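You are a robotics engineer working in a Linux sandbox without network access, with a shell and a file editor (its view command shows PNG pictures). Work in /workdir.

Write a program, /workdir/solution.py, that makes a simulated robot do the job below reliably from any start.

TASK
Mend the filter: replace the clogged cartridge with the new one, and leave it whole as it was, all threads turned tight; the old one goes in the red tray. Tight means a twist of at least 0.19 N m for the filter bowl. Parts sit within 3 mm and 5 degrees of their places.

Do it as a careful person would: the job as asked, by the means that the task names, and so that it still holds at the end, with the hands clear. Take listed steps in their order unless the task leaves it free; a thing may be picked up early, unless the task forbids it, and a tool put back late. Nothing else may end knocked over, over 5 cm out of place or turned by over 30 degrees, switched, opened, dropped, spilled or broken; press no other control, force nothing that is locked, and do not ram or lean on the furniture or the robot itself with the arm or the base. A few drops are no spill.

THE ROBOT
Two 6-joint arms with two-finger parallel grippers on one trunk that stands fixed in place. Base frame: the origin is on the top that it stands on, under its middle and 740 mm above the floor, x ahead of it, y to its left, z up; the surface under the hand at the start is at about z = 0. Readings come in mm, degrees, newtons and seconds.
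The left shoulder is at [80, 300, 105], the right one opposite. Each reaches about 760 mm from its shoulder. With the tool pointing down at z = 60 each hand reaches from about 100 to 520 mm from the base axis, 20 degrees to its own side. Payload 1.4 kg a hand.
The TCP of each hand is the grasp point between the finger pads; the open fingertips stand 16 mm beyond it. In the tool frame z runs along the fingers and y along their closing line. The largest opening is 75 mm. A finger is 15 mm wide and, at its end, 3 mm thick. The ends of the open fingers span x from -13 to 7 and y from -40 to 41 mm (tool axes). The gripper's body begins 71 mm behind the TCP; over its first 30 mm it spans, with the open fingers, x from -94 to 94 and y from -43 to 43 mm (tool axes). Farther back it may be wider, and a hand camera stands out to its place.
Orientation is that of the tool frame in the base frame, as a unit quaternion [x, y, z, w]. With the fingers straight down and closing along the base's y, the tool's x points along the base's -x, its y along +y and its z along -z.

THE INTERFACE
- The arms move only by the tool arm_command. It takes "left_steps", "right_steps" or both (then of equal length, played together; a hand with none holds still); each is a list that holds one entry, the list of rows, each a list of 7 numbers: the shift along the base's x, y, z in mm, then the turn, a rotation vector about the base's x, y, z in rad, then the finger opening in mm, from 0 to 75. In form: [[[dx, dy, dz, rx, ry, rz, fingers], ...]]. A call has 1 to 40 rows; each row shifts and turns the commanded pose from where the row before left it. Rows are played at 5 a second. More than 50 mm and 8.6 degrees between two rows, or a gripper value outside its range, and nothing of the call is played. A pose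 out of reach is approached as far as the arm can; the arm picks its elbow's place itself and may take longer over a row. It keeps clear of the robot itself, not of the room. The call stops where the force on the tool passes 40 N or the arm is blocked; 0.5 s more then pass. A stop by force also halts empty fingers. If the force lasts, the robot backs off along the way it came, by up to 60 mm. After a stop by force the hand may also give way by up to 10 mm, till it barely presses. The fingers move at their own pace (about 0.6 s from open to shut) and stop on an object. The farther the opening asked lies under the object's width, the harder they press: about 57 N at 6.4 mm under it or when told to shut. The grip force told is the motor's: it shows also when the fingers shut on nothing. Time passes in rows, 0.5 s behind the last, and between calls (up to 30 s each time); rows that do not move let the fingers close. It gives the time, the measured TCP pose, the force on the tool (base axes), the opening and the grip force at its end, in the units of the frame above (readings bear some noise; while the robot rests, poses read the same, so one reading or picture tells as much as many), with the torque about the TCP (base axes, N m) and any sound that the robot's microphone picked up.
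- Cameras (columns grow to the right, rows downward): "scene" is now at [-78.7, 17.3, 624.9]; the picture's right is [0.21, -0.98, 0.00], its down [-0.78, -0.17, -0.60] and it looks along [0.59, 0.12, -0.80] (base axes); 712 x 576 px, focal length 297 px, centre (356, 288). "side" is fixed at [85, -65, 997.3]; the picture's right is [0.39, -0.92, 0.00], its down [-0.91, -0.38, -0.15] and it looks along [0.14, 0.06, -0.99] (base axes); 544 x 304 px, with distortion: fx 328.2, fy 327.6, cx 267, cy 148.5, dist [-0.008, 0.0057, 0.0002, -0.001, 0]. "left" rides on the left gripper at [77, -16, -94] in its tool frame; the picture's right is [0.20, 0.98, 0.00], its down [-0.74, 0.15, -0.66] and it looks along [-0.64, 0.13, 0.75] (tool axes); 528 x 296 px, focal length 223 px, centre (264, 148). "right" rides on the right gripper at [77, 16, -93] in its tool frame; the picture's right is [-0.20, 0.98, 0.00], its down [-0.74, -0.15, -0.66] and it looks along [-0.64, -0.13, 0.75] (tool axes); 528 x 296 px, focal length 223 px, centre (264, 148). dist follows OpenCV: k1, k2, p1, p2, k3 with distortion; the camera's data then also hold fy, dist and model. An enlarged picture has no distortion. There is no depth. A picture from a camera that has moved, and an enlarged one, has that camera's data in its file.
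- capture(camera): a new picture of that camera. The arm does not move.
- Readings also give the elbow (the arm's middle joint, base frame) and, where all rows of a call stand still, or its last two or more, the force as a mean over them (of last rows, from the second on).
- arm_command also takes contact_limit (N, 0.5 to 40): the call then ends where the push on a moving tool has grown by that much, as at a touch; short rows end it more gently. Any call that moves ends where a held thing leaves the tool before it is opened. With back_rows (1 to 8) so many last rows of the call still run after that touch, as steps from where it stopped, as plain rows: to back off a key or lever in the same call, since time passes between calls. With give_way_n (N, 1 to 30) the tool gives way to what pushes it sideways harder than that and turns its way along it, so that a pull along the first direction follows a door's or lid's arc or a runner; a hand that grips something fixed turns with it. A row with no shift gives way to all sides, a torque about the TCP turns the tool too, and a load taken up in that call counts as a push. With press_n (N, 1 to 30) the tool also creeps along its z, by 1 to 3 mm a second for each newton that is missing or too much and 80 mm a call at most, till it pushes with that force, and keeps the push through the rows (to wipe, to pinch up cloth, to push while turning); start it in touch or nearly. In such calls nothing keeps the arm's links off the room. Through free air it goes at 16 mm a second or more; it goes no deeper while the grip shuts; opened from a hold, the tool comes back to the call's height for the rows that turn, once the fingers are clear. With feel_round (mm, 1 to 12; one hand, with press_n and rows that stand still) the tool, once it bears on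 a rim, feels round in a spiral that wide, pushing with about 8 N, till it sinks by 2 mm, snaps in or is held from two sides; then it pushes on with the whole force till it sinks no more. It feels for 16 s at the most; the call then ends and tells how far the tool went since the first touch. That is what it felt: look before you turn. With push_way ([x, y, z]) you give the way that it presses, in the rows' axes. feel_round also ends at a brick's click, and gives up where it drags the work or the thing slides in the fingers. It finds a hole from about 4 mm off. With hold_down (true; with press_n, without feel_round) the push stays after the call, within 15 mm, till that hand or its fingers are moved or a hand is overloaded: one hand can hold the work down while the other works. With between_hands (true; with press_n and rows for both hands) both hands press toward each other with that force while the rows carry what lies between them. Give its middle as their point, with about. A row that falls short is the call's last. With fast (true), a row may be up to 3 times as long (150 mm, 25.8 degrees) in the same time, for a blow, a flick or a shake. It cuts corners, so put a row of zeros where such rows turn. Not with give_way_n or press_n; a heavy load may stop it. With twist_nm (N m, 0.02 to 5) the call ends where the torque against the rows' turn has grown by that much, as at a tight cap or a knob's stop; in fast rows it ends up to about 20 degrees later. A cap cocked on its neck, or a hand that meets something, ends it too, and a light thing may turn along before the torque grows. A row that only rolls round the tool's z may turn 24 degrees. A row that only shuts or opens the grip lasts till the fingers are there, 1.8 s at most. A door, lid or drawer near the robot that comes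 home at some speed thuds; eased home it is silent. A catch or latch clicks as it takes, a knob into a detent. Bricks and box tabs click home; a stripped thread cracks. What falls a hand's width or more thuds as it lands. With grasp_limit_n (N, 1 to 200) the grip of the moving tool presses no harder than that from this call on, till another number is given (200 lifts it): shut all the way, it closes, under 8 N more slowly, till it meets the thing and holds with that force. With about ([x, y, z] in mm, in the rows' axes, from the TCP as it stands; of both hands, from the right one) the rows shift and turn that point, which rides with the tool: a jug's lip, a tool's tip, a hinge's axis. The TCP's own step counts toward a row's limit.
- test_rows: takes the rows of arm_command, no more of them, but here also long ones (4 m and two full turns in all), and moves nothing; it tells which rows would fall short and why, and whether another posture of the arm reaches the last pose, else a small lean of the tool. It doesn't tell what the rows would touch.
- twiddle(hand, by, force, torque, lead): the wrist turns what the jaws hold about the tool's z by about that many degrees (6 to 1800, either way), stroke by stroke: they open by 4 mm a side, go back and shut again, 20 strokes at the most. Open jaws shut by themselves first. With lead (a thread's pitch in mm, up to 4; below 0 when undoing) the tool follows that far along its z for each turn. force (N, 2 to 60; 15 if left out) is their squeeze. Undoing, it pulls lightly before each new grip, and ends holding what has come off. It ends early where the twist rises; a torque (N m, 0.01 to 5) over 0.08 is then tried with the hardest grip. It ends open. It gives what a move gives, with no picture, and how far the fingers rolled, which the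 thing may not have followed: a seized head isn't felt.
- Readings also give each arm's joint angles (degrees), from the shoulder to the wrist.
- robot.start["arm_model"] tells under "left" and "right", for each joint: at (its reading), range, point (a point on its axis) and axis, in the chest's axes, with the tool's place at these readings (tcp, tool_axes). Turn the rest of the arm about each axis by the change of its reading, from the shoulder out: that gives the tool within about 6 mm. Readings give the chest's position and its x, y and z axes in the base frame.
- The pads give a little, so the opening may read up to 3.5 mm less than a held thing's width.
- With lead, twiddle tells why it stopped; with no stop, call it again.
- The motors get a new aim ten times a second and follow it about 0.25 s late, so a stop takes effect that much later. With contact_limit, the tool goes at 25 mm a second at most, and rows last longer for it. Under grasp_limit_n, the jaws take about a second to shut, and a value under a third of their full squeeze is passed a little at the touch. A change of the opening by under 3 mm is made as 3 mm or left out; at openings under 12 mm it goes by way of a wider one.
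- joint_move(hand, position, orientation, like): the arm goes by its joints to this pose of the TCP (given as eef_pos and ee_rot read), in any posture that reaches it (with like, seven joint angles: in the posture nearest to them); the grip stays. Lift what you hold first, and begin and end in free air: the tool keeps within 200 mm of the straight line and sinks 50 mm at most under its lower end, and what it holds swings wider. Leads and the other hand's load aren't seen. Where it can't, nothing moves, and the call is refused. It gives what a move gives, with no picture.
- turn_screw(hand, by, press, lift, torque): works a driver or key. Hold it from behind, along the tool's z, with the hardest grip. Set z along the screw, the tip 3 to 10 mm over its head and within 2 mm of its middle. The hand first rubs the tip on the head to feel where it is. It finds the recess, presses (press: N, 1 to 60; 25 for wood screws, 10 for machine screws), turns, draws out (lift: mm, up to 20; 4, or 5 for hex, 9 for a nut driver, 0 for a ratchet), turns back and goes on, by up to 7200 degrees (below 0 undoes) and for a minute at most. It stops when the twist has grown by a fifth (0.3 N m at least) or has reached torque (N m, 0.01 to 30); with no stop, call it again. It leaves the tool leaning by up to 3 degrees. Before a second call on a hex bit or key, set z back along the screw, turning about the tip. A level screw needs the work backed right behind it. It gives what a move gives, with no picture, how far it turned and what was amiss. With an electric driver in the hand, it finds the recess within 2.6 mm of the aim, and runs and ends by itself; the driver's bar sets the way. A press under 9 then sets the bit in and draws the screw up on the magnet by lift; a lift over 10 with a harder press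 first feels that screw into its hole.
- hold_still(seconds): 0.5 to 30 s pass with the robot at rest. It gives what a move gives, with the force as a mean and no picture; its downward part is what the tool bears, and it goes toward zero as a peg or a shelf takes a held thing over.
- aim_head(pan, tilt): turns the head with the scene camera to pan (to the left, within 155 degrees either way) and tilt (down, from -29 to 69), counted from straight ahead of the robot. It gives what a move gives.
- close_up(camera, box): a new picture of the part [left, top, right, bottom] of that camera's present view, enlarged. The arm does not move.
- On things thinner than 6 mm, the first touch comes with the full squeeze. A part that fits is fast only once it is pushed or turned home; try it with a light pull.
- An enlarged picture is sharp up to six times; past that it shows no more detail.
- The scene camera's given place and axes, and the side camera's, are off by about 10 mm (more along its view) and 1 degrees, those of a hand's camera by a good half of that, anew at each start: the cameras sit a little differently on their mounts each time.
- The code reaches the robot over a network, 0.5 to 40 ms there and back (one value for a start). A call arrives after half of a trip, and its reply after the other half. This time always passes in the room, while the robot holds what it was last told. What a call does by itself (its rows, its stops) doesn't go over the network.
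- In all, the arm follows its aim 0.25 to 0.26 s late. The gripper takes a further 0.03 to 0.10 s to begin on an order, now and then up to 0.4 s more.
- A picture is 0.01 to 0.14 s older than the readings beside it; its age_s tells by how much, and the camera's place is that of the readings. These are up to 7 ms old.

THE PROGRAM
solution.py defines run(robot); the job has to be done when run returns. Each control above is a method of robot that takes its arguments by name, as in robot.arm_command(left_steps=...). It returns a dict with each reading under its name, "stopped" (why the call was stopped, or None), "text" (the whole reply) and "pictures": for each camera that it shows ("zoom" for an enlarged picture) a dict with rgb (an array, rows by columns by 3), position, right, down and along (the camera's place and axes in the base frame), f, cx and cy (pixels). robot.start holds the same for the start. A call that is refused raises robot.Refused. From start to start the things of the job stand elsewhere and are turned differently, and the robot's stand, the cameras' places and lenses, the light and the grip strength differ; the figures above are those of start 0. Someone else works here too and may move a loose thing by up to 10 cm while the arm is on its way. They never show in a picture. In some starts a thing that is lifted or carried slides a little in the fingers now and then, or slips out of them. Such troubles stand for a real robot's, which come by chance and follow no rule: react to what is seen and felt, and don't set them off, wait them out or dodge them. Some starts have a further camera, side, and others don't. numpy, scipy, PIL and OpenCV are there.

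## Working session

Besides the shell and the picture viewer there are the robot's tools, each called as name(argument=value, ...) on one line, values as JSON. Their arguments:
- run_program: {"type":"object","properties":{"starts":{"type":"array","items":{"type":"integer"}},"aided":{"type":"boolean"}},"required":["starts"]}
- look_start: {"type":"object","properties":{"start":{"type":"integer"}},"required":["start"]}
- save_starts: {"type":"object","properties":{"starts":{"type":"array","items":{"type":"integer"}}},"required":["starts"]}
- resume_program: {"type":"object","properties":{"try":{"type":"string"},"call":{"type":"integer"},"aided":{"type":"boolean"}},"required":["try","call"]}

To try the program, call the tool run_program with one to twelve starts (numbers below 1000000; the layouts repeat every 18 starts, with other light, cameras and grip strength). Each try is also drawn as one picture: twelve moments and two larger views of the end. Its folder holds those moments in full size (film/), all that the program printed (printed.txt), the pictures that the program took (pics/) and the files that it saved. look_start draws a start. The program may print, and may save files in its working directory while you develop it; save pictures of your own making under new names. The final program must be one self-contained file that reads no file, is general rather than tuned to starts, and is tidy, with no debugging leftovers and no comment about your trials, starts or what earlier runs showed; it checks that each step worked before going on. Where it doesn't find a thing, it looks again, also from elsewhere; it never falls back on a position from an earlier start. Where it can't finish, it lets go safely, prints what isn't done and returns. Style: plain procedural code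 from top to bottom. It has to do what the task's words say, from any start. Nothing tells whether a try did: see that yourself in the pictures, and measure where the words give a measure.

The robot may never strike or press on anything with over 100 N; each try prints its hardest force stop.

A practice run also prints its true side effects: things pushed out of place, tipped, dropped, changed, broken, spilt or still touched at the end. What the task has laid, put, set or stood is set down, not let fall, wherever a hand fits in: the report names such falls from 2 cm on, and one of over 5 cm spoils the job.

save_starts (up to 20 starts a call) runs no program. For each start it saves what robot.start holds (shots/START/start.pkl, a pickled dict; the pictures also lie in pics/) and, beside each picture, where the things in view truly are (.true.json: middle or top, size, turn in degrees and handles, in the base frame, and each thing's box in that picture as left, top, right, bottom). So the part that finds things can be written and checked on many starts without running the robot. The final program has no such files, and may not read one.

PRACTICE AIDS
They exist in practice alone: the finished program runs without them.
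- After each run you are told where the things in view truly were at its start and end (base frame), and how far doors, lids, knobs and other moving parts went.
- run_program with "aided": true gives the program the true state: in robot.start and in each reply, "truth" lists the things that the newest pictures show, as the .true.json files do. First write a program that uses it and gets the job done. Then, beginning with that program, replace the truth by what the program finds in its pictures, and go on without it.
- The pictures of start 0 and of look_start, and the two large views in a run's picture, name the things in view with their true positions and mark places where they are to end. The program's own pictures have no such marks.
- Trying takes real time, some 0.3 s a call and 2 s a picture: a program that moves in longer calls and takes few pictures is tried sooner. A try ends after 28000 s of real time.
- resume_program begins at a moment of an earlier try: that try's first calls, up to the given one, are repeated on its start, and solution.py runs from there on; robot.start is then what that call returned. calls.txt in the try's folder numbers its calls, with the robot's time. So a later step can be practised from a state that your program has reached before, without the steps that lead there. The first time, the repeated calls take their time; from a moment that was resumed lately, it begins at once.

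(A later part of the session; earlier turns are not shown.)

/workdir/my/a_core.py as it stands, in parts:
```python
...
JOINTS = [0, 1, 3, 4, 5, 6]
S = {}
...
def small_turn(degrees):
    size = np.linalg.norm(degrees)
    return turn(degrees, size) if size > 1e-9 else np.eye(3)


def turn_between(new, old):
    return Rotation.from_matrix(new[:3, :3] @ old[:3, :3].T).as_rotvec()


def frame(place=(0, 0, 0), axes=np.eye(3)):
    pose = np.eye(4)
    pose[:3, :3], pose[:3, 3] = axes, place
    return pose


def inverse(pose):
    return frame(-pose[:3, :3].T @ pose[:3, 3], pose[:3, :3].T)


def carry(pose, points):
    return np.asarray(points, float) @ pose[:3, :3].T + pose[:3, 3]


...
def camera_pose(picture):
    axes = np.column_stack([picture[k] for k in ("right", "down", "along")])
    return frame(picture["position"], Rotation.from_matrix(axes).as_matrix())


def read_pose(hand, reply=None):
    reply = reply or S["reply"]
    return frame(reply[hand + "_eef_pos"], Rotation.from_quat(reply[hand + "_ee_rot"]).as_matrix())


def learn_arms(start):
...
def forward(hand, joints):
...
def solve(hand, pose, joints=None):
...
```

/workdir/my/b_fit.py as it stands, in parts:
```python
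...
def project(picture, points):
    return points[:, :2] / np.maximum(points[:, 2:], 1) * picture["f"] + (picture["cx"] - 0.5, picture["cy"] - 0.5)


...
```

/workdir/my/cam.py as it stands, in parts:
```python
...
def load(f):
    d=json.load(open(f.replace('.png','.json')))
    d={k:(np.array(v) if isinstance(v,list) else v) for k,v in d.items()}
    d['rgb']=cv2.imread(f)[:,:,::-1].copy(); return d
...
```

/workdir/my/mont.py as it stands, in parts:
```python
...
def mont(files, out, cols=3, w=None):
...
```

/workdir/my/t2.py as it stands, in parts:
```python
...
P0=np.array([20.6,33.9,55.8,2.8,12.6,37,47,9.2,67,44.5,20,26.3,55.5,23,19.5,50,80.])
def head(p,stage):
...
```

```bash
cd /workdir; cat > my/t6.py <<'EOF'
import sys; sys.path.insert(0,'/workdir/my')
from t2 import *
for d,h in (('runs/012_start0','right'),('runs/012_start1','left')):
    st,L=pickle.load(open(d+'/data.pkl','rb')); S['reply']=st; learn_arms(st)
    for tag,qc,r in L[:19]:
        q=np.array(r[h+'_joint angles'])[JOINTS]; T=forward(h,q)[0]; P=read_pose(h,r)
        print(f'{tag:>5}','q',q,'lag',qc[h]-q,'read-fk',P[:3,3]-T[:3,3],np.degrees(turn_between(P,T)),'cmd-read',forward(h,qc[h])[0][:3,3]-P[:3,3])
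print(st['arm_model']['left'])
print({k:v for k,v in st['pictures']['left'].items() if k!='rgb'})
EOF
python3 my/t6.py
```

```text
 base q [ 0.1 10.4 79.8 70.3 90.   0.1] lag [-0.1 -0.4  0.2 -0.3  0.  -0.1] read-fk [-0.31  0.1  -0.19] [-0.01  0.05 -0.11] cmd-read [ 0.4  -0.79  1.72]
    3 q [ 1.7 11.7 81.4 74.4 94.3  4.4] lag [0.1 0.1 0.4 0.1 0.2 0.1] read-fk [ 0.01  0.27 -0.08] [ 0.05 -0.04  0.07] cmd-read [-1.7  -0.25 -2.24]
    0 q [ 0.2 10.4 80.1 70.2 90.3  0.2] lag [-0.2 -0.4 -0.1 -0.2 -0.3 -0.2] read-fk [-0.08 -0.12 -0.28] [-0.12  0.08  0.04] cmd-read [ 0.7  -0.39  3.22]
   -3 q [-1.7  8.8 78.1 66.  85.9 -4.2] lag [-0.1 -0.6  0.1 -0.5 -0.4 -0.3] read-fk [-0.11  0.16 -0.31] [-0.08  0.07  0.04] cmd-read [0.81 0.1  4.13]
 -2.7 q [-1.5  8.5 78.4 65.8 86.  -4.1] lag [-0.12 -0.12 -0.02  0.15 -0.05  0.05] read-fk [-0.26 -0.14 -0.05] [-0.03  0.04 -0.03] cmd-read [-0.52 -0.43  0.72]
 -2.4 q [-1.4  8.5 78.5 66.4 86.4 -3.7] lag [-0.04  0.06  0.06  0.    0.    0.1 ] read-fk [-0.2   0.5  -0.04] [0.08 0.01 0.05] cmd-read [ 0.13 -0.68 -0.65]
 -2.1 q [-1.4  8.6 78.6 66.8 86.6 -3.5] lag [0.14 0.14 0.14 0.05 0.25 0.35] read-fk [ 0.06  0.18 -0.21] [-0.04 -0.    0.05] cmd-read [-0.44  0.27 -1.47]
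 -1.8 q [-1.3  8.9 78.8 67.2 87.1 -2.9] lag [0.22 0.02 0.12 0.1  0.2  0.2 ] read-fk [0.   0.29 0.66] [ 0.04 -0.12 -0.  ] cmd-read [-0.74  0.7  -1.54]
 -1.5 q [-1.1  8.9 79.  67.6 87.5 -2.3] lag [0.2  0.2  0.1  0.15 0.25 0.05] read-fk [ 0.26  0.17 -0.13] [ 0.   -0.03  0.02] cmd-read [-0.85  0.42 -1.77]
 -1.2 q [-1.   9.2 79.  68.2 87.9 -2. ] lag [0.28 0.08 0.28 0.   0.3  0.2 ] read-fk [-0.33  0.53  0.2 ] [0.03 0.11 0.1 ] cmd-read [-0.39  0.52 -2.15]
 -0.9 q [-0.6  9.2 79.7 68.3 88.8 -1.3] lag [ 0.06  0.26 -0.24  0.35 -0.15 -0.05] read-fk [-0.39  0.46 -0.43] [0.01 0.09 0.  ] cmd-read [ 0.06  0.32 -0.18]
 -0.6 q [-0.4  9.3 79.7 68.6 89.  -0.9] lag [ 0.04  0.34 -0.06  0.5   0.1   0.  ] read-fk [-0.69  0.27 -0.16] [ 0.1   0.16 -0.09] cmd-read [-0.71 -0.3  -1.96]
 -0.3 q [-0.4  9.7 79.7 69.4 89.2 -0.6] lag [0.22 0.12 0.12 0.15 0.35 0.15] read-fk [-0.03 -0.2  -0.44] [-0.02  0.12  0.  ] cmd-read [-0.8   0.66 -0.99]
    0 q [-0.1 10.  79.9 69.9 89.9 -0.3] lag [0.1 0.  0.1 0.1 0.1 0.3] read-fk [-0.03  0.24  0.41] [-0.02 -0.08  0.02] cmd-read [-0.7   0.31 -0.98]
  0.3 q [ 0.  10.  80.1 70.3 90.2  0.2] lag [0.18 0.18 0.08 0.15 0.25 0.25] read-fk [-0.12  0.51 -0.22] [0.05 0.02 0.02] cmd-read [-0.52  0.05 -1.31]
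  0.6 q [ 0.1 10.3 80.1 70.8 90.4  0.7] lag [0.26 0.06 0.26 0.1  0.5  0.2 ] read-fk [-0.02  0.    0.33] [-0.07 -0.08 -0.04] cmd-read [-1.16  0.28 -2.  ]
still q [ 0.1 10.3 80.1 70.8 90.4  0.7] lag [0.26 0.06 0.26 0.1  0.5  0.2 ] read-fk [-0.02  0.    0.43] [ 0.04 -0.08 -0.02] cmd-read [-1.16  0.28 -2.1 ]
 base q [ 14.6 -14.4 104.5  50.3  89.8  19.8] lag [ 0.4 -0.6  0.5 -0.3  0.2  0.2] read-fk [0.04 0.34 0.06] [0.03 0.02 0.03] cmd-read [-1.79  1.06  0.51]
    3 q [ 16.7 -13.4 106.5  54.3  94.5  24.5] lag [0.1 0.2 0.3 0.2 0.  0. ] read-fk [-0.11  0.08 -0.05] [-0.16 -0.01 -0.02] cmd-read [-1.45  0.   -3.06]
 base q [ 0.1 10.5 79.6 70.3 90.1  0.3] lag [-0.1 -0.5  0.4 -0.3 -0.1 -0.3] read-fk [-0.02  0.02  0.21] [-0.03  0.03  0.01] cmd-read [-0.67  0.54  0.91]
    3 q [ 1.6 11.5 81.7 74.  94.1  4.1] lag [0.2 0.3 0.1 0.5 0.4 0.4] read-fk [-0.16  0.06 -0.06] [-0.    0.01  0.04] cmd-read [-1.96 -0.3  -2.04]
    0 q [ 0.  10.6 80.  70.3 90.1  0.3] lag [ 0.  -0.6  0.  -0.3 -0.1 -0.3] read-fk [-0.08 -0.3  -0.13] [ 0.06 -0.    0.04] cmd-read [0.53 0.24 3.81]
   -3 q [-1.8  8.8 78.  66.  85.6 -4.3] lag [ 0.  -0.6  0.2 -0.5 -0.1 -0.2] read-fk [ 0.27 -0.07  0.23] [-0.03  0.09  0.02] cmd-read [ 0.14 -0.05  3.01]
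 -2.7 q [-1.6  8.6 78.1 66.  85.8 -4. ] lag [-0.02 -0.22  0.28 -0.05  0.15 -0.05] read-fk [-0.08 -0.2   0.56] [ 0.   -0.06  0.  ] cmd-read [-0.88  0.78 -0.7 ]
 -2.4 q [-1.7  8.5 78.6 66.1 86.3 -3.7] lag [ 0.26  0.06 -0.04  0.3   0.1   0.1 ] read-fk [ 0.03 -0.41  0.25] [-0.05 -0.01 -0.07] cmd-read [-1.03 -1.08 -0.77]
 -2.1 q [-1.5  8.5 78.7 66.5 86.5 -3.4] lag [0.24 0.24 0.04 0.35 0.35 0.25] read-fk [-0.04 -0.42 -0.12] [-0.    0.06  0.01] cmd-read [-1.11 -0.32 -1.99]
 -1.8 q [-1.3  8.6 79.  66.8 87.  -2.8] lag [ 0.22  0.32 -0.08  0.5   0.3   0.1 ] read-fk [-0.2  -0.28  0.08] [ 0.08  0.04 -0.03] cmd-read [-1.1  -0.35 -2.16]
 -1.5 q [-0.9  8.8 79.2 67.4 87.7 -2.4] lag [ 0.    0.3  -0.1   0.35  0.05  0.15] read-fk [-0.26 -0.11  0.16] [0.05 0.07 0.02] cmd-read [-0.42  0.13 -1.79]
 -1.2 q [-0.7  9.  79.5 67.8 88.3 -1.8] lag [-0.02  0.28 -0.22  0.4  -0.1   0.  ] read-fk [ 0.09 -0.2   0.16] [ 0.02 -0.05 -0.06] cmd-read [-0.65  0.03 -1.06]
 -0.9 q [-0.7  9.  79.9 68.  88.2 -1.5] lag [ 0.16  0.46 -0.44  0.65  0.45  0.15] read-fk [0.13 0.15 0.13] [0.06 0.07 0.01] cmd-read [-0.81  0.03 -1.19]
 -0.6 q [-0.5  9.5 79.8 68.9 88.8 -1.2] lag [ 0.14  0.14 -0.16  0.2   0.3   0.3 ] read-fk [0.03 0.11 0.09] [-0.06 -0.08 -0.01] cmd-read [-0.18 -0.35 -0.27]
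 -0.3 q [-0.3  9.6 79.8 69.2 89.3 -0.8] lag [0.12 0.22 0.02 0.35 0.25 0.35] read-fk [-0.05 -0.58  0.44] [ 0.04 -0.01 -0.06] cmd-read [-1.16  0.29 -2.11]
    0 q [-0.2  9.7 80.2 69.6 89.7 -0.3] lag [ 0.2  0.3 -0.2  0.4  0.3  0.3] read-fk [-0.17 -0.13  0.26] [-0.03  0.    0.04] cmd-read [-0.47 -0.46 -1.29]
  0.3 q [ 0.1  9.8 80.6 69.8 90.3  0.1] lag [ 0.08  0.38 -0.42  0.65  0.15  0.35] read-fk [0.2  0.08 0.58] [ 0.07 -0.11  0.08] cmd-read [-1.09 -0.4  -1.13]
  0.6 q [ 0.3 10.2 80.6 70.5 90.9  1. ] lag [ 0.06  0.16 -0.24  0.4   0.   -0.1 ] read-fk [ 0.01 -0.36  0.43] [ 0.02 -0.04 -0.03] cmd-read [-0.72  0.08 -0.41]
still q [ 0.3 10.2 80.6 70.5 90.8  0.9] lag [ 0.06  0.16 -0.24  0.4   0.1  -0.  ] read-fk [ 0.01 -0.15  0.54] [-0.03 -0.04  0.08] cmd-read [-0.72  0.08 -0.51]
 base q [ 14.7 -14.6 104.5  50.5  89.6  19.6] lag [ 0.3 -0.4  0.5 -0.5  0.4  0.4] read-fk [-0.16  0.14  0.24] [ 0.01 -0.02  0.  ] cmd-read [-0.17 -0.88 -0.31]
    3 q [ 16.6 -13.4 106.6  54.3  94.4  24.3] lag [0.2 0.2 0.2 0.2 0.1 0.2] read-fk [-0.08 -0.22  0.28] [ 0.02 -0.02 -0.  ] cmd-read [-1.23 -0.33 -2.77]
{'at': [0.43, 25.81, 0.01, 74.53, 81.45, 89.77, 0.46], 'range': [[-148.0, 173.0], [-88.0, 118.0], [0.0, 0.0], [2.0, 175.0], [-88.0, 88.0], [2.0, 178.0], [-118.0, 118.0]], 'point': [[60.0, 300.0, -40.9], [80.0, 299.8, 0.0], [80.0, 299.8, 0.0], [194.9, 299.0, 237.7], [446.7, 297.1, 252.8], [483.9, 296.8, 177.6], [443.3, 297.0, 143.5]], 'axis': [[0.0, 0.0, -1.0], [0.0075, 1.0, 0.0], [0.0, 0.0, 0.0], [0.0075, 1.0, 0.0], [0.0075, 1.0, 0.0], [0.9995, -0.0075, -0.0311], [0.0311, 0.0038, 0.9995]], 'slides': [False, False, False, False, False, False, False], 'tcp': [395.2, 296.5, 14.0], 'tool_axes': [[-0.9995, -0.0005, 0.0311], [-0.0006, 1.0, -0.0038], [-0.0311, -0.0038, -0.9995]]}
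{'position': array([320.1, 281.4, 214.7]), 'right': array([-0.2 ,  0.98,  0.  ]), 'down': array([0.76, 0.16, 0.63]), 'along': array([ 0.62,  0.13, -0.77]), 'f': 223.0, 'cx': 264.0, 'cy': 148.0, 'age_s': 0.032}
```

```bash
cd /workdir; cat > my/t6.py <<'EOF'
import sys,re; sys.path.insert(0,'/workdir/my')
from t2 import *
st=pickle.load(open('shots/0/start.pkl','rb')); S['reply']=st; learn_arms(st)
def jac(h,q):
    T,p,a=forward(h,q); return np.vstack([np.cross(a,T[:3,3]-p).T/1000,a.T])
A=[];B=[]
for f in glob.glob('runs/00[5-9]*/out.txt'):
  for l in open(f):
    if ' err ' not in l: continue
    v=[np.array([float(x) for x in re.split('[ ,]+',g.strip())]) for g in re.findall(r'\[([^\]]*)\]',l)]
    p,e,r,F,T,q=v[:6]
    if np.linalg.norm(F)<4: continue
    J=jac('right',q); dq=np.degrees(np.linalg.solve(J,np.r_[e/1000,np.radians(r)])); tq=J.T@np.r_[F,T]
    print(l[:6],dq,tq,F); A.append(dq);B.append(tq)
A=np.array(A);B=np.array(B); print('kp Nm/rad',(A*B).sum(0)/(A*A).sum(0)*57.3)
EOF
python3 my/t6.py | tail -30
```

```text
relax  [ 0.17 -0.    0.16 -0.05 -0.18  0.77] [ 0.01 -0.63 -1.14 -0.34 -0.04 -0.06] [1.7 3.2 3.2]
pull t [ 0.08 -0.24  1.37 -1.18 -0.04  1.08] [ 0.34  1.86  1.54  0.   -0.22  0.15] [-1.8 -0.8 -6.1]
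pull t [ 0.08 -0.09  1.16 -1.18 -0.39  1.08] [ 0.06  0.88  1.16  0.24 -0.03  0.12] [-1.7 -2.4 -3.7]
pull t [-0.01  0.3   3.3  -3.09 -0.54  0.59] [-0.1   1.59  1.54  0.17 -0.03  0.08] [-1.  -2.2 -5.5]
relax  [-0.01 -0.53  0.71 -0.67 -0.57  0.41] [ 0.12 -1.64 -1.84 -0.38  0.06 -0.06] [1.4 3.2 5.8]
pull t [-0.1   0.83  2.56 -2.38 -0.41  0.7 ] [ 0.2   1.61  1.56  0.11 -0.19  0.23] [-2.1 -1.8 -5.7]
pull t [-0.15  1.    3.6  -3.33 -0.51  0.55] [-0.04  3.09  2.84  0.41 -0.24  0.25] [-2.1 -3.  -9.6]
relax  [-0.13  0.21  0.97 -0.86 -0.63  0.27] [ 0.78 -1.22 -1.42 -0.3  -0.29 -0.01] [-0.5  3.5  4.4]
pull t [-0.06  0.72  2.64 -2.61 -0.32  0.94] [ 0.17  1.31  1.46  0.2  -0.13  0.2 ] [-2.2 -2.3 -5. ]
pull t [-0.11  0.81  3.78 -3.71 -0.37  0.89] [-0.08  2.36  2.19  0.23 -0.16  0.14] [-1.5 -2.7 -7.8]
relax  [-0.05 -0.01  1.21 -1.23 -0.58  0.56] [ 0.25 -0.81 -1.22 -0.33 -0.19 -0.05] [1.  3.2 3.5]
turn t [-6.17  1.12  0.13 -0.11 -0.88 47.76] [ 0.18  0.62  1.47  0.99 -0.06  0.11] [-3.2 -3.8 -2. ]
pull t [-6.18  1.77  1.64 -1.67 -1.02 47.74] [-0.39  2.47  3.41  1.64 -0.05  0.06] [-3.8 -7.7 -7.3]
pull t [-6.26  2.8   1.48 -1.61 -1.2  47.66] [-0.53  3.44  3.66  1.19  0.08  0.04] [ -2.8  -6.9 -10.1]
turn t [-6.    0.84  0.68 -1.07 -0.58 47.83] [0.1  0.61 1.64 1.24 0.1  0.13] [-3.4 -4.4 -1.7]
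kp Nm/rad [ 1.49 81.22 38.88 -8.69  5.37  0.11]
```

```bash
cd /workdir; cat > my/t7.py <<'EOF'
import sys; sys.path.insert(0,'/workdir/my')
from t2 import *
ims=[]
for s in (0,1,2,3,7,10,13,15):
    st=pickle.load(open(f'shots/{s}/start.pkl','rb')); pic=st['pictures']['scene']
    C=np.array([t for t in json.load(open(f'shots/{s}/pics/000_scene.true.json'))['things'] if t['name']=='filter head'][0]['centre'])*[1,1,0]
    cam=camera_pose(pic)
    x,_,m=fit(pic,lambda x:[(inverse(cam@frame(x[:3],small_turn(x[3:])))@frame(C),head(P0,'whole'))],np.zeros(6),np.diag([12,12,12,1,1,1])**2,hunt=16)
    V=inverse(cam@frame(x[:3],small_turn(x[3:])))@frame(C)
    X,Y=np.meshgrid(np.arange(250,-200,-1.),np.arange(400,-400,-1.),indexing='ij')
    px=project(pic,carry(V,np.stack([X.ravel(),Y.ravel(),np.full(X.size,14.)],1))).reshape(*X.shape,2).astype(np.float32)
    im=cv2.remap(pic['rgb'][:,:,::-1],px,None,cv2.INTER_CUBIC)
    for gx in range(-150,250,50): cv2.line(im,(0,250-gx),(799,250-gx),(0,255,0) if gx else (0,0,255),1)
    for gy in range(-350,400,50): cv2.line(im,(400-gy,0),(400-gy,449),(0,255,0) if gy else (0,0,255),1)
    ims.append(im[:,350:])
mont(ims,'my/m.png',4)
EOF
python3 my/t7.py
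```

```text
(no output)
```

View /workdir/my/m.png

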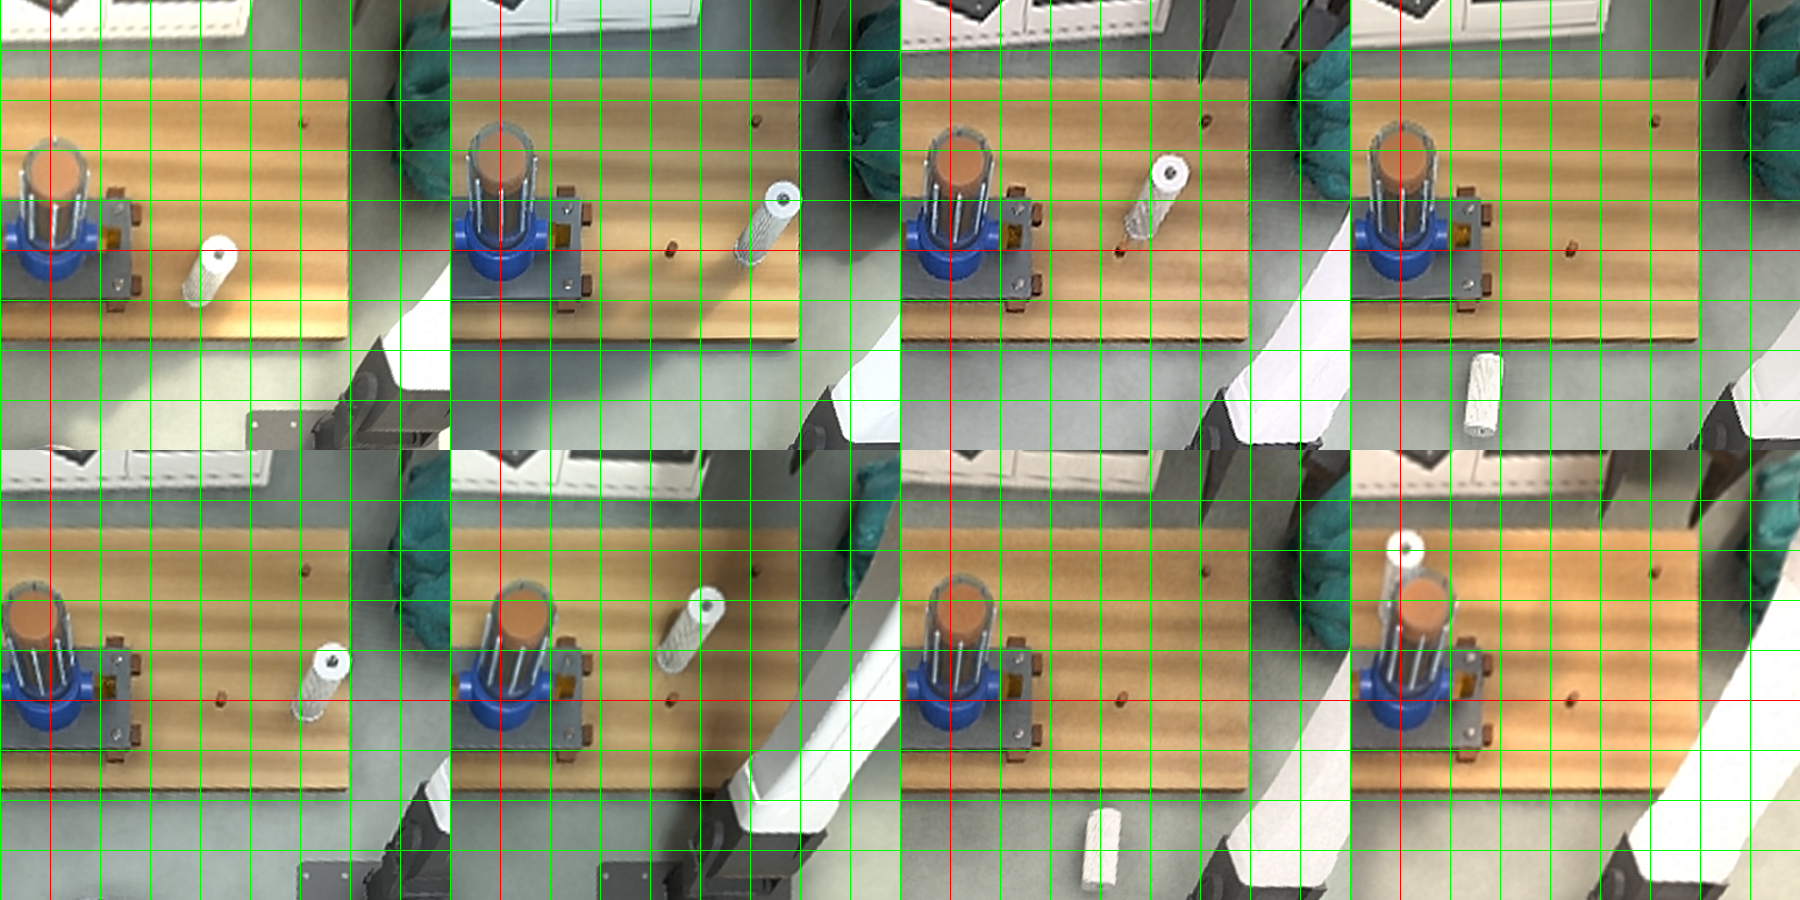

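```bash
mkdir -p /workdir/src && cd /workdir/src && cat > 1_geometry.py <<'EOF'
"""Replace the cartridge of the filter.

All lengths are mm and all angles degrees. A pose is a 4 x 4 matrix. The origin of a round part is
the middle of its foot, with z along its axis. One Kalman filter holds the errors of the arms, the
cameras and the things; it is fed by fitting the outlines of known shapes to the pictures.
"""
import itertools

import cv2
import numpy as np
from scipy.spatial.transform import Rotation

HANDS = ("left", "right")
PARTS = ("bowl", "cap", "old", "new")
THINGS = ("scene", "left camera", "right camera", "board", "head", "tray") + PARTS
SLOT = {name: np.arange(6) + 6 * i for i, name in enumerate(THINGS)}
SLOT.update({hand: np.arange(15) + 15 * i + 6 * len(THINGS) for i, hand in enumerate(HANDS)})

SIZE = {"bowl": (28, 81), "cap": (20, 16), "old": (16, 70), "new": (16, 70)}  # radius, height
BOARD_TOP = 12
PEGS = ((-47, -170), (81, -255))
UP = np.array([0.0, 0.0, 1.0])

JOINTS = [0, 1, 3, 4, 5, 6]  # the readings list one more, which is fixed
MIDDLE = np.array([0, 10, 85, 70, 90, 0])
STIFFNESS = np.radians([80, 80, 80, 10, 10, 10])  # N m a degree

S = {}  # the robot, its last reply and all that is known so far


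class Trouble(Exception):
    """A step did not work."""


# ---------------------------------------------------------------- poses

def turn(axis, degrees):
    x, y, z = axis
    k = np.array([[0, -z, y], [z, 0, -x], [-y, x, 0.0]]) / np.sqrt(x * x + y * y + z * z)
    a = np.radians(degrees)
    return np.eye(3) + np.sin(a) * k + (1 - np.cos(a)) * k @ k


def turn_by(vector):
    size = np.linalg.norm(vector)
    return turn(vector, size) if size > 1e-9 else np.eye(3)


def turn_between(new, old):
    return np.degrees(Rotation.from_matrix(new[:3, :3] @ old[:3, :3].T).as_rotvec())


def frame(origin=(0, 0, 0), axes=np.eye(3)):
    pose = np.eye(4)
    pose[:3, :3], pose[:3, 3] = axes, origin
    return pose


def inverse(pose):
    return frame(-pose[:3, :3].T @ pose[:3, 3], pose[:3, :3].T)


def carry(pose, points):
    return np.asarray(points, float) @ pose[:3, :3].T + pose[:3, 3]


def above(pose, height):
    return frame((0, 0, height)) @ pose


def tool_axes(heading, lean=0.0):
    """The fingers point down and, by the lean, toward the heading; they close across it."""
    return turn(UP, heading) @ turn((0, 1, 0), -lean) @ np.diag([-1.0, 1.0, -1.0])


def camera_pose(picture):
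    axes = np.column_stack([picture[k] for k in ("right", "down", "along")])
    return frame(picture["position"], Rotation.from_matrix(axes).as_matrix())


def read_pose(hand):
    reply = S["reply"]
    return frame(reply[hand + "_eef_pos"], Rotation.from_quat(reply[hand + "_ee_rot"]).as_matrix())


# ---------------------------------------------------------------- the arms' joints

def forward(hand, joints):
    """The tool's pose, and a point on each joint's axis and its direction."""
    arm = S[hand]
    pose, points, axes = np.eye(4), [], []
    for point, axis, angle in zip(arm["points"], arm["axes"], joints - arm["at"]):
        points.append(carry(pose, point))
        axes.append(pose[:3, :3] @ axis)
        rotation = turn(axis, angle)
        pose = pose @ frame(point - rotation @ point, rotation)
    return pose @ arm["tool"], np.array(points), np.array(axes)


def solve(hand, pose, joints):
    for _ in range(30):
        now, points, axes = forward(hand, joints)
        miss = np.r_[pose[:3, 3] - now[:3, 3], 200 * np.radians(turn_between(pose, now))]
        if np.abs(miss).max() < 0.01:
            return joints
        slope = np.vstack([np.cross(axes, now[:3, 3] - points).T, 200 * axes.T])
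        step = np.degrees(np.linalg.solve(slope.T @ slope + 4 * np.eye(6), slope.T @ miss))
        joints = joints + step / max(1, np.abs(step).max() / 25)
    return np.full(6, np.nan)


def bearing(hand, point):
    way = np.asarray(point)[:2] - S[hand]["points"][0, :2]
    return np.degrees(np.arctan2(way[1], way[0]))


def joints_for(hand, pose, near=None):
    """What the motors read when the tool truly is at this pose."""
    shift, offset, gain = np.split(S["x"][SLOT[hand]], [3, 9])
    if near is None:
        near = MIDDLE + np.eye(6)[0] * bearing(hand, pose[:3, 3]) * S[hand]["axes"][0, 2]
    return MIDDLE + (solve(hand, frame(-shift) @ pose, near) - offset - MIDDLE) / (1 + gain / 60)


def margin(hand, joints):
    """How far the joints stay from their limits."""
    low, high = S[hand]["range"].T
    return np.nan_to_num(np.min(np.minimum(joints - low, high - joints)), nan=-99)


def true_pose(hand, joints, x=None):
    shift, offset, gain = np.split((S["x"] if x is None else x)[SLOT[hand]], [3, 9])
    return frame(shift) @ forward(hand, joints + offset + gain * (joints - MIDDLE) / 60)[0]


# ---------------------------------------------------------------- where things are

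def place(name, x=None, known=None):
    """The pose of a hand or thing in the base frame."""
    x = S["x"] if x is None else x
    known = {} if known is None else known
    if name is None:
        return np.eye(4)
    if name in HANDS and name not in known:
        known[name] = true_pose(name, S[name]["joints"], x)
    if name not in known:
        pose, error = S[name]["pose"], x[SLOT[name]]
        local = frame(pose[:3, 3] + error[:3], turn_by(error[3:]) @ pose[:3, :3])
        known[name] = place(S[name]["holder"], x, known) @ local
    return known[name]


def holders(name):
    """The thing, what it rides on, and so on down to a hand or the bench."""
    if name is None:
        return []
    return [name] + ([] if name in HANDS else holders(S[name]["holder"]))


def doubt(name, spread):
    S["P"][SLOT[name], SLOT[name]] += np.square(spread)


def assume(name, pose, holder, spread):
    """Start the estimate of a thing anew, at this pose in its holder's frame."""
    S[name] = dict(pose=pose, holder=holder)
    S["x"][SLOT[name]] = S["P"][SLOT[name]] = S["P"][:, SLOT[name]] = 0
    doubt(name, spread)


def hand_over(name, holder, spread):
    assume(name, inverse(place(holder)) @ place(name), holder, spread)


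def take_reply(reply):
    S["reply"] = reply
    for hand in HANDS:
        rough = np.array(reply[hand + "_joint angles"])[JOINTS]
        fine = solve(hand, read_pose(hand), rough)
        joints = rough if np.isnan(fine).any() else fine
        moved = np.abs(joints - S[hand].get("joints", joints))
        doubt(hand, np.r_[np.full(3, 0.05), np.sqrt(0.001 * moved), np.zeros(6)])
        S[hand]["joints"] = joints


def begin(robot):
    start, size = robot.start, 6 * len(THINGS) + 30
    S.clear()
    S.update(robot=robot, reply=start, x=np.zeros(size), P=np.zeros((size, size)))
    chest = frame(start["chest position"], np.array(start["chest axes"]).T)
    for hand in HANDS:
        model = start["arm_model"][hand]
        axes = np.array(model["axis"])[JOINTS] @ chest[:3, :3].T
        tool = frame(model["tcp"], Rotation.from_matrix(np.array(model["tool_axes"]).T).as_matrix())
        S[hand] = dict(at=np.array(model["at"])[JOINTS], range=np.array(model["range"])[JOINTS],
                       points=carry(chest, np.array(model["point"])[JOINTS]), tool=chest @ tool,
                       axes=axes / np.linalg.norm(axes, axis=1, keepdims=True),
                       aim=read_pose(hand), lead=np.zeros(6), opening=75)
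        doubt(hand, [5, 5, 4, 1.5, 1.2, 1.2, 2.5, 2.5, 2.5, 1.2, 1.5, 1, 0.8, 0.6, 0.4])
        mount = inverse(read_pose(hand)) @ camera_pose(start["pictures"][hand])
        assume(hand + " camera", mount, hand, [6, 5, 6, 0.5, 0.5, 0.5])
    assume("scene", camera_pose(start["pictures"]["scene"]), None, [8, 8, 12, 1, 1, 1])
    take_reply(start)
    for hand in HANDS:
        S[hand]["goal"] = S[hand]["joints"]
EOF
cat > 2_shapes.py <<'EOF'


# ---------------------------------------------------------------- shapes

def lathe(*profile):
    angles = np.linspace(0, 2 * np.pi, 40, endpoint=False)
    return np.array([(radius * np.cos(a), radius * np.sin(a), z) for radius, z in profile for a in angles])


def box(xs, ys, zs):
    return np.array(list(itertools.product(xs, ys, zs)), float)


def solid(points, cue=None, layer=0):
    """A convex piece. The cue is what sets it off in a picture; a higher layer hides a lower one."""
    return dict(points=np.asarray(points, float), cue=cue, layer=layer)


def build_shapes():
    board = [solid(np.vstack([box((-130, 130), range(-300, 301, 50), (0, BOARD_TOP)),
                              box(range(-130, 131, 52), (-300, 300), (0, BOARD_TOP))]), "warm")]
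    head = [solid(np.vstack([box((-50, 50), (-80, 80), (12, 20)), box((-49, 49), (-79, 79), (21,))]), "cool", 1),
            solid(lathe((34, 21), (34, 53), (33.2, 54.8), (31.3, 55.6)), "cool", 2),
            solid(lathe((26.2, 55.6)), "warm", 3), solid(lathe((23, 57), (23, 72)), None, 4)]
    for side in (-1, 1):
        for profile, cue, layer in ((((12.6, 25), (12.6, 47)), "cool", 2), (((14, 47), (14, 57)), None, 3),
                                    (((9.5, 57), (9.5, 66.5)), "warm", 2)):
            head.append(solid(lathe(*profile)[:, [0, 2, 1]] * (1, side, 1) + (0, 0, 37), cue, layer))
        for block in (box((50, 61), (56, 75), (12, 24)), box((26, 44), (80, 91), (12, 24))):
            head += [solid(block * (end, side, 1), None, 2) for end in (-1, 1)]
    tray = [solid(np.vstack([lathe((8, 0), (8, 30)) + corner for corner in box((-57, 57), (-57, 57), (0,))]), "red", 2)]
    return dict(board=board, head=head, tray=tray,
                bowl=[solid(lathe((27, 0), (27, 81)), "cool", 5)],
                cap=[solid(lathe((20, 0), (20, 15), (19, 16)), "red", 6)],
                old=[solid(lathe((16, 0), (16, 70)), "dark", 5)],
                new=[solid(lathe((16, 0), (16, 70)), "white", 5)])


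SHAPES = build_shapes()


def solids(name):
    if name not in HANDS:
        return SHAPES[name]
    tip = [(6.1, 0, 16), (-4.5, 0, 16), (6.1, 2.5, 16), (-4.5, 2.5, 16)]
    middle = [(6.4, 0.9, -10.8), (6.4, 7.2, -10.8), (-16.7, 0, 2.3)]
    base = [(6.3, 2.9, -43), (6.3, 20.8, -43), (-57.8, 2.8, -43)]
    root = base + [(7, 25, -55), (7, 22, -75), (-70, 22, -75), (-70, 3, -75), (20, 3, -75)]
    pieces = [solid(box((-70, 18), (-60, 60), (-85, -71)), None, 9)]
    for side in (-1, 1):
        for points, cue, layer in ((tip + middle, "dark", 8), (middle + base, "dark", 8), (root, None, 9)):
            pieces.append(solid((np.array(points) + (0, width(name) / 2, 0)) * (1, side, 1), cue, layer))
    return pieces


def width(hand):
    return S["reply"][hand + "_grip_width"]
EOF
cat > 3_fit.py <<'EOF'


# ---------------------------------------------------------------- fitting outlines to pictures

def project(picture, points):
    return points[..., :2] / np.maximum(points[..., 2:], 1) * picture["f"] + (picture["cx"] - 0.5, picture["cy"] - 0.5)


def cue_image(picture, cue, blur):
    store = picture.setdefault("cues", {})
    if (cue, blur) not in store:
        red, green, blue = cv2.split(cv2.GaussianBlur(picture["rgb"].astype(np.float32), (0, 0), blur))
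        total = red + green + blue + 30
        warmth = (red - blue) / total
        store[cue, blur] = {"warm": warmth, "cool": -warmth, "red": (red - green) / total,
                            "dark": -0.15 * np.log(total) - 0.5 * np.abs(warmth),
                            "white": 0.05 * np.log(total) - np.abs(warmth)}[cue]
    return store[cue, blur]


def sample(image, pixels):
    flat = pixels.astype(np.float32).reshape(len(pixels), -1, 2)
    values = cv2.remap(image, flat, None, cv2.INTER_LINEAR, borderMode=cv2.BORDER_REPLICATE)
    return values.reshape(pixels.shape[:-1] + image.shape[2:])


def in_view(picture, names, x=None):
    """The poses of these things in the frame of the picture's camera."""
    known = {}
    view = inverse(place(picture["camera"], x, known))
    return np.array([view @ place(name, x, known) for name in names])


def outline(picture, names, gap, x=None):
    """Points along the unhidden outlines of these things, or None if there are hardly any."""
    shown = list(names) + [name for name in tuple(SHAPES) + HANDS if name in S and name not in names]
    size = np.array(picture["rgb"].shape[1::-1])
    hulls = []
    for owner, (name, pose) in enumerate(zip(shown, in_view(picture, shown, x))):
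        for piece in solids(name):
            points = carry(pose, piece["points"])
            points = points[points[:, 2] > 15]
            if len(points) >= 3:
                points = points[cv2.convexHull(project(picture, points).astype(np.float32), returnPoints=False)[:, 0]]
                pixels = project(picture, points)
                sides = np.roll(pixels, -1, axis=0) - pixels
                lengths = np.linalg.norm(sides, axis=1) + 1e-9
                hulls.append((owner, piece, points, pixels, lengths, sides[:, ::-1] * (1, -1) / lengths[:, None]))
    found = []
    for owner, piece, points, _, lengths, normals in hulls:
        if owner >= len(names) or piece["cue"] is None:
            continue
        ends = np.cumsum(lengths)
        along = np.arange(2.0, min(ends[-1], 1e5), 4.0)
        k = np.searchsorted(ends, along)
        a, b, share = points[k], points[(k + 1) % len(points)], 1 - (ends[k] - along) / lengths[k]
        spots = a + (b - a) * (share * a[:, 2] / (share * a[:, 2] + (1 - share) * b[:, 2]))[:, None]
        pixels = project(picture, spots)
        keep = np.flatnonzero(((pixels > 3) & (pixels < size - 4)).all(axis=1))
        for its_owner, other, _, corners, _, its_normals in hulls:
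            if other is not piece and other["layer"] >= piece["layer"] and len(keep):
                outside = (pixels[keep] @ its_normals.T - (corners * its_normals).sum(axis=1)).max(axis=1)
                keep = keep[outside > (-0.3 if (its_owner, other["layer"]) == (owner, piece["layer"]) else gap)]
        found += [(owner, piece["cue"], spots[i], pixels[i], normals[k[i]]) for i in keep]
    if len(found) >= 12:
        return dict(zip(("owner", "cue", "spot", "pixel", "normal"), map(np.array, zip(*found))))
    return None


def edge_offsets(picture, line, reach):
    """How far outside each outline point the picture's edge lies, and how clear it is."""
    steps = np.arange(-reach - 1.5, reach + 1.6, 0.5)
    pixel, normal = line["pixel"], line["normal"]
    grid = (pixel[:, None, None] + steps[:, None, None] * normal[:, None, None]
            + np.array([[-1.3], [0], [1.3]]) * (normal[:, ::-1] * (1, -1))[:, None, None])
    profile = np.zeros((len(pixel), len(steps)))
    for cue in set(line["cue"]):
        mine = line["cue"] == cue
        profile[mine] = sample(cue_image(picture, cue, 0.7), grid[mine]).mean(axis=2)
    drop, steps = profile[:, :-4] - profile[:, 4:], steps[2:-2]
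    peaks = (drop[:, 1:-1] >= drop[:, :-2]) & (drop[:, 1:-1] >= drop[:, 2:])
    merit = peaks * np.minimum(drop[:, 1:-1], 0.1 + 0.2 * drop[:, 1:-1]) * np.exp(-0.5 * (steps[1:-1] / reach) ** 2)
    best = merit.argmax(axis=1) + 1
    before, top, after = (drop[np.arange(len(pixel)), best + k] for k in (-1, 0, 1))
    fine = np.clip(0.25 * (after - before) / np.maximum(2 * top - before - after, 1e-6), -0.25, 0.25)
    return steps[best] + fine, np.clip((top - 0.01) / 0.03, 0, 1) * (merit.max(axis=1) > 0)


def best_shift(picture, line, reach):
    """The shift in pixels that lays the whole outline best on the picture, and its score."""
    steps = np.linspace(-reach, reach, int(min(reach, 30)) + 1)
    shifts = np.stack(np.meshgrid(steps, steps), axis=-1).reshape(-1, 2)
    score = np.zeros(len(shifts))
    for cue in set(line["cue"]):
        mine = line["cue"] == cue
        image, normal = cue_image(picture, cue, 2.0), 4 * line["normal"][mine][:, None]
        grid = line["pixel"][mine][:, None] + shifts
        score += np.clip(sample(image, grid - normal) - sample(image, grid + normal), -0.12, 0.12).sum(axis=0)
    best = np.argmax(score * (1 - 0.1 * (shifts ** 2).sum(axis=1) / reach ** 2))
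    return shifts[best], score[best] / len(line["cue"])


def observe(picture, names, hunt=0, enough=0.5):
    """Fit these things' outlines to the picture. Gives the share of them that lies on an edge;
    if that is enough, the estimate takes the picture in."""
    prior, spread, x = S["x"], S["P"], S["x"].copy()
    free = np.unique(np.concatenate([SLOT[k] for name in (picture["camera"], *names) for k in holders(name)]))
    poses = in_view(picture, names)
    moves = np.array([(in_view(picture, names, x + 0.01 * unit) - poses) / 0.01 for unit in np.eye(len(x))[free]])
    moves = (moves @ np.linalg.inv(poses))[:, :, :3]
    for reach in ((0, 12) if hunt else ()) + (8, 6, 4, 3, 2, 2):
        line = outline(picture, names, 2 + 0.5 * (reach or 8), x)
        if line is None:
            return 0.0
        spot, normal = line["spot"], line["normal"]
        if reach:
            offset, trust = edge_offsets(picture, line, reach)
        else:
            offset, trust = normal @ best_shift(picture, line, hunt)[0], np.full(len(spot), 10 / len(spot))
        across = np.column_stack([normal, -(normal * spot[:, :2]).sum(axis=1) / spot[:, 2]]) * picture["f"] / spot[:, 2:]
        slope = np.zeros((len(spot), len(x)))
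        slope[:, free] = np.einsum("ni,fnij,nj->nf", across, moves[:, line["owner"]], np.c_[spot, np.ones(len(spot))])
        step = np.zeros(len(x))
        for _ in range(5):
            weight = 0.3 * trust / (1 + ((offset - slope @ step) / (0.3 * (reach or 999))) ** 2)
            after = np.linalg.solve(np.eye(len(x)) + spread @ slope.T @ (weight[:, None] * slope), spread)
            step = prior + after @ slope.T @ (weight * (offset + slope @ (x - prior))) - x
        x += step
    share = np.mean((trust > 0.3) & (np.abs(offset - slope @ step) < 1.3))
    if share >= enough:
        S["x"], S["P"] = x, (after + after.T) / 2
    return share


def take_picture(camera, points=None):
    """A picture; given points in the base frame, an enlarged one that just holds them."""
    whole = S["robot"].start["pictures"][camera]
    name = camera if camera == "scene" else camera + " camera"
    if points is None:
        return dict(S["robot"].capture(camera=camera)["pictures"][camera], camera=name)
    pixels = project(whole, carry(inverse(place(name)), points))
    size = np.array(whole["rgb"].shape[1::-1])
    span = size * np.clip((np.ptp(pixels, axis=0) / size).max(), 1 / 6, 1)
    corner = np.clip((pixels.min(axis=0) + pixels.max(axis=0) - span) / 2, 0, size - span)
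    part = [int(v) for v in (*corner, *(corner + span))]
    return dict(S["robot"].close_up(camera=camera, box=part)["pictures"]["zoom"], camera=name)


def on_plane(picture, pixels, height):
    """Where the rays through these pixels meet a level plane."""
    camera = place(picture["camera"])
    flat = (np.atleast_2d(pixels) - (picture["cx"] - 0.5, picture["cy"] - 0.5)) / picture["f"]
    rays = np.c_[flat, np.ones(len(flat))] @ camera[:3, :3].T
    return camera[:3, 3] + rays * (height - camera[2, 3]) / np.minimum(rays[:, 2:], -1e-3)
EOF
cat > 4_motion.py <<'EOF'


# ---------------------------------------------------------------- keeping clear

def held_by(hand):
    return [part for part in PARTS if part in S and hand in holders(part)]


def skin(hand, opening, load=True):
    """Points on the gripper, its camera and what it holds, in the tool frame."""
    finger = np.array([(6, 3, 16), (-5, 3, 16), (6, 7, -11), (-17, 2, 2), (-37, 3, -20), (6, 14, -27),
                       (6, 21, -43), (-25, 12, -43), (-58, 3, -43), (6, 25, -60), (-70, 22, -70)]) + (0, opening / 2, 0)
    points = [finger, finger * (1, -1, 1), box((-94, -60, -25, 20), range(-60, 61, 30), (-71,)),
              box((65, 90), (-28, 0, 28), (-82, -106))]
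    for part in held_by(hand) if load else ():
        radius, height = SIZE[part]
        points.append(carry(inverse(place(hand)) @ place(part), lathe((radius, 0), (radius, height))[::5]))
    return np.vstack(points)


def posts(without=()):
    """All that stands on the bench, as upright posts: x, y, radius and top."""
    rows = [(*S["trunk"], 60, 700)]
    fixed = dict(head=[(0, 0, 36, 72), (0, 50, 20, 52), (0, -50, 20, 52), (0, 40, 68, 25), (0, -40, 68, 25)],
                 tray=[(x, y, 42, 42) for x in (-32, 32) for y in (-32, 32)],
                 board=[(x, y, 6, 24) for x, y in PEGS] + [(60, y, 130, 120) for y in (-460, 460)])
    for name, members in fixed.items():
        if name in S and name not in without:
            rows += [(*carry(place(name), (x, y, 0))[:2], radius, top) for x, y, radius, top in members]
    for part in PARTS:
        if part in S and part not in without and holders(part)[-1] not in HANDS:
            radius, height = SIZE[part]
            top = carry(place(part), lathe((radius, 0), (radius, height)))[:, 2].max()
            rows += [(*carry(place(part), (0, 0, share * height))[:2], radius, top) for share in (0.1, 0.5, 0.9)]
    return np.array(rows)


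def room(points, things):
    """The least distance from these points to those posts."""
    beside = np.linalg.norm(points[:, None, :2] - things[:, :2], axis=2) - things[:, 2]
    return np.maximum(beside, points[:, None, 2] - things[:, 3]).min()


def ground(point):
    """The height of the board or bench under a point."""
    x, y, _ = carry(inverse(place("board")), point)
    return BOARD_TOP if abs(x) < 130 and abs(y) < 300 else 0


# ---------------------------------------------------------------- moving

def row_between(old, new, opening):
    return [float(v) for v in (*(new[:3, 3] - old[:3, 3]), *np.radians(turn_between(new, old)), opening)]


def drive(paths, pace=1.0, **options):
    """Play each hand's list of joint angles. Gives the reason if the call was stopped."""
    tracks = {hand: np.array([solve(hand, S[hand]["aim"], S[hand]["joints"]), *path]) for hand, path in paths.items()}
    if min(margin(hand, track) for hand, track in tracks.items()) < -90:
        raise Trouble("a pose is out of reach")
    counts = []
    for k in range(1, len(next(iter(tracks.values())))):
        rows = np.array([row_between(*(forward(hand, joints)[0] for joints in track[k - 1:k + 1]), 0)
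                         for hand, track in tracks.items()])
        swing = max(np.abs(track[k] - track[k - 1]).max() for track in tracks.values())
        need = max(np.linalg.norm(rows[:, :3], axis=1).max() / 25, np.linalg.norm(rows[:, 3:6], axis=1).max() / 0.09,
                   swing / 5)
        counts.append(int(need / pace) + 1)
    marks = np.concatenate([k + np.arange(1, count + 1) / count for k, count in enumerate(counts)] + [[len(counts)]])
    for chunk in np.array_split(marks, len(marks) // 40 + 1):
        steps, aims = {}, {}
        for hand, track in tracks.items():
            low, high = S[hand]["range"].T
            joints = np.column_stack([np.interp(chunk, range(len(track)), column) for column in track.T])
            poses = [S[hand]["aim"]] + [forward(hand, np.clip(j, low + 0.3, high - 0.3))[0] for j in joints]
            steps[hand + "_steps"] = [[row_between(*pair, S[hand]["opening"]) for pair in zip(poses, poses[1:])]]
            aims[hand] = poses[-1]
        take_reply(S["robot"].arm_command(**steps, **options))
        stopped = S["reply"]["stopped"] or ("out of reach" if "out of reach" in S["reply"]["text"] else None)
        for hand in tracks:
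            S[hand]["aim"] = read_pose(hand) if stopped else aims[hand]
        if stopped:
            for hand in tracks:
                S[hand].update(goal=S[hand]["joints"], lead=np.zeros(6))
            return stopped
    return None


def must(stopped):
    if stopped:
        raise Trouble(stopped)


def straight(hand, pose, count):
    """Joint angles along the straight way from the hand's last goal to this pose."""
    joints = S[hand]["goal"]
    old, path = true_pose(hand, joints), []
    for share in np.arange(1, count + 1) / count:
        between = frame(old[:3, 3] + share * (pose[:3, 3] - old[:3, 3]),
                        turn_by(share * turn_between(pose, old)) @ old[:3, :3])
        joints = joints_for(hand, between, joints)
        path.append(joints)
    if margin(hand, np.array(path)) < -1:
        raise Trouble("a pose is out of reach")
    return np.array(path)


def yielding(hand, force):
    """How far the command must lie beyond the goal for the soft joints to press with this force."""
    pose, points, axes = forward(hand, S[hand]["goal"])
    return np.cross(axes, pose[:3, 3] - points) @ np.asarray(force, float) / 1000 / STIFFNESS


def glide(hand, pose, pace=0.5):
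    path = straight(hand, pose, 4)
    S[hand]["goal"] = path[-1]
    must(drive({hand: path + S[hand]["lead"]}, pace))


def press(hand, force):
    must(drive({hand: [S[hand]["goal"] + S[hand]["lead"] + yielding(hand, force)]}, 0.2))


def reach(hand, pose, within=1.0):
    """Glide through free air, then make up for what the joints lag."""
    glide(hand, pose)
    arm = S[hand]
    for _ in range(5):
        now = place(hand)
        if np.linalg.norm(pose[:3, 3] - now[:3, 3]) < within and np.linalg.norm(turn_between(pose, now)) < 0.7 * within:
            break
        arm["lead"] = np.clip(arm["lead"] + 0.8 * (arm["goal"] - arm["joints"]), -2, 2)
        must(drive({hand: [arm["goal"] + arm["lead"]]}))


def travel(hand, pose):
    """Go up as far as the things on the way ask, across and down to this pose."""
    goal = joints_for(hand, pose)
    if margin(hand, goal) < 0:
        raise Trouble("a pose is out of reach")
    points, things = skin(hand, width(hand)), posts()
    ends = np.array([S[hand]["joints"], goal])
    for height in range(35, 200, 15):
        for end in ends:
            while carry(true_pose(hand, end), points)[:, 2].min() < height and margin(hand, end) > -1:
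                end[1] -= 0.5
        swept = np.vstack([carry(true_pose(hand, joints), points) for joints in np.linspace(*ends, 25)])
        if room(swept, things) > 16 and swept[:, 2].min() > 28:
            break
    S[hand].update(goal=goal, lead=np.zeros(6))
    must(drive({hand: [*ends, goal]}))


def set_fingers(hand, opening, force=200):
    S[hand]["opening"] = opening
    rows = [[0.0] * 6 + [float(opening)]] * 2
    take_reply(S["robot"].arm_command(**{hand + "_steps": [rows]}, grasp_limit_n=force))


def rest(hand):
    """Take the hand out of the way of the other one and of the head camera."""
    side = np.sign(S[hand]["points"][0, 1])
    point = S[hand]["points"][0] * (1, 1, 0) + turn(UP, 15 * side) @ (230, 0, 240)
    travel(hand, frame(point, tool_axes(15 * side, 25)))
EOF
```

```text
(no output)
```

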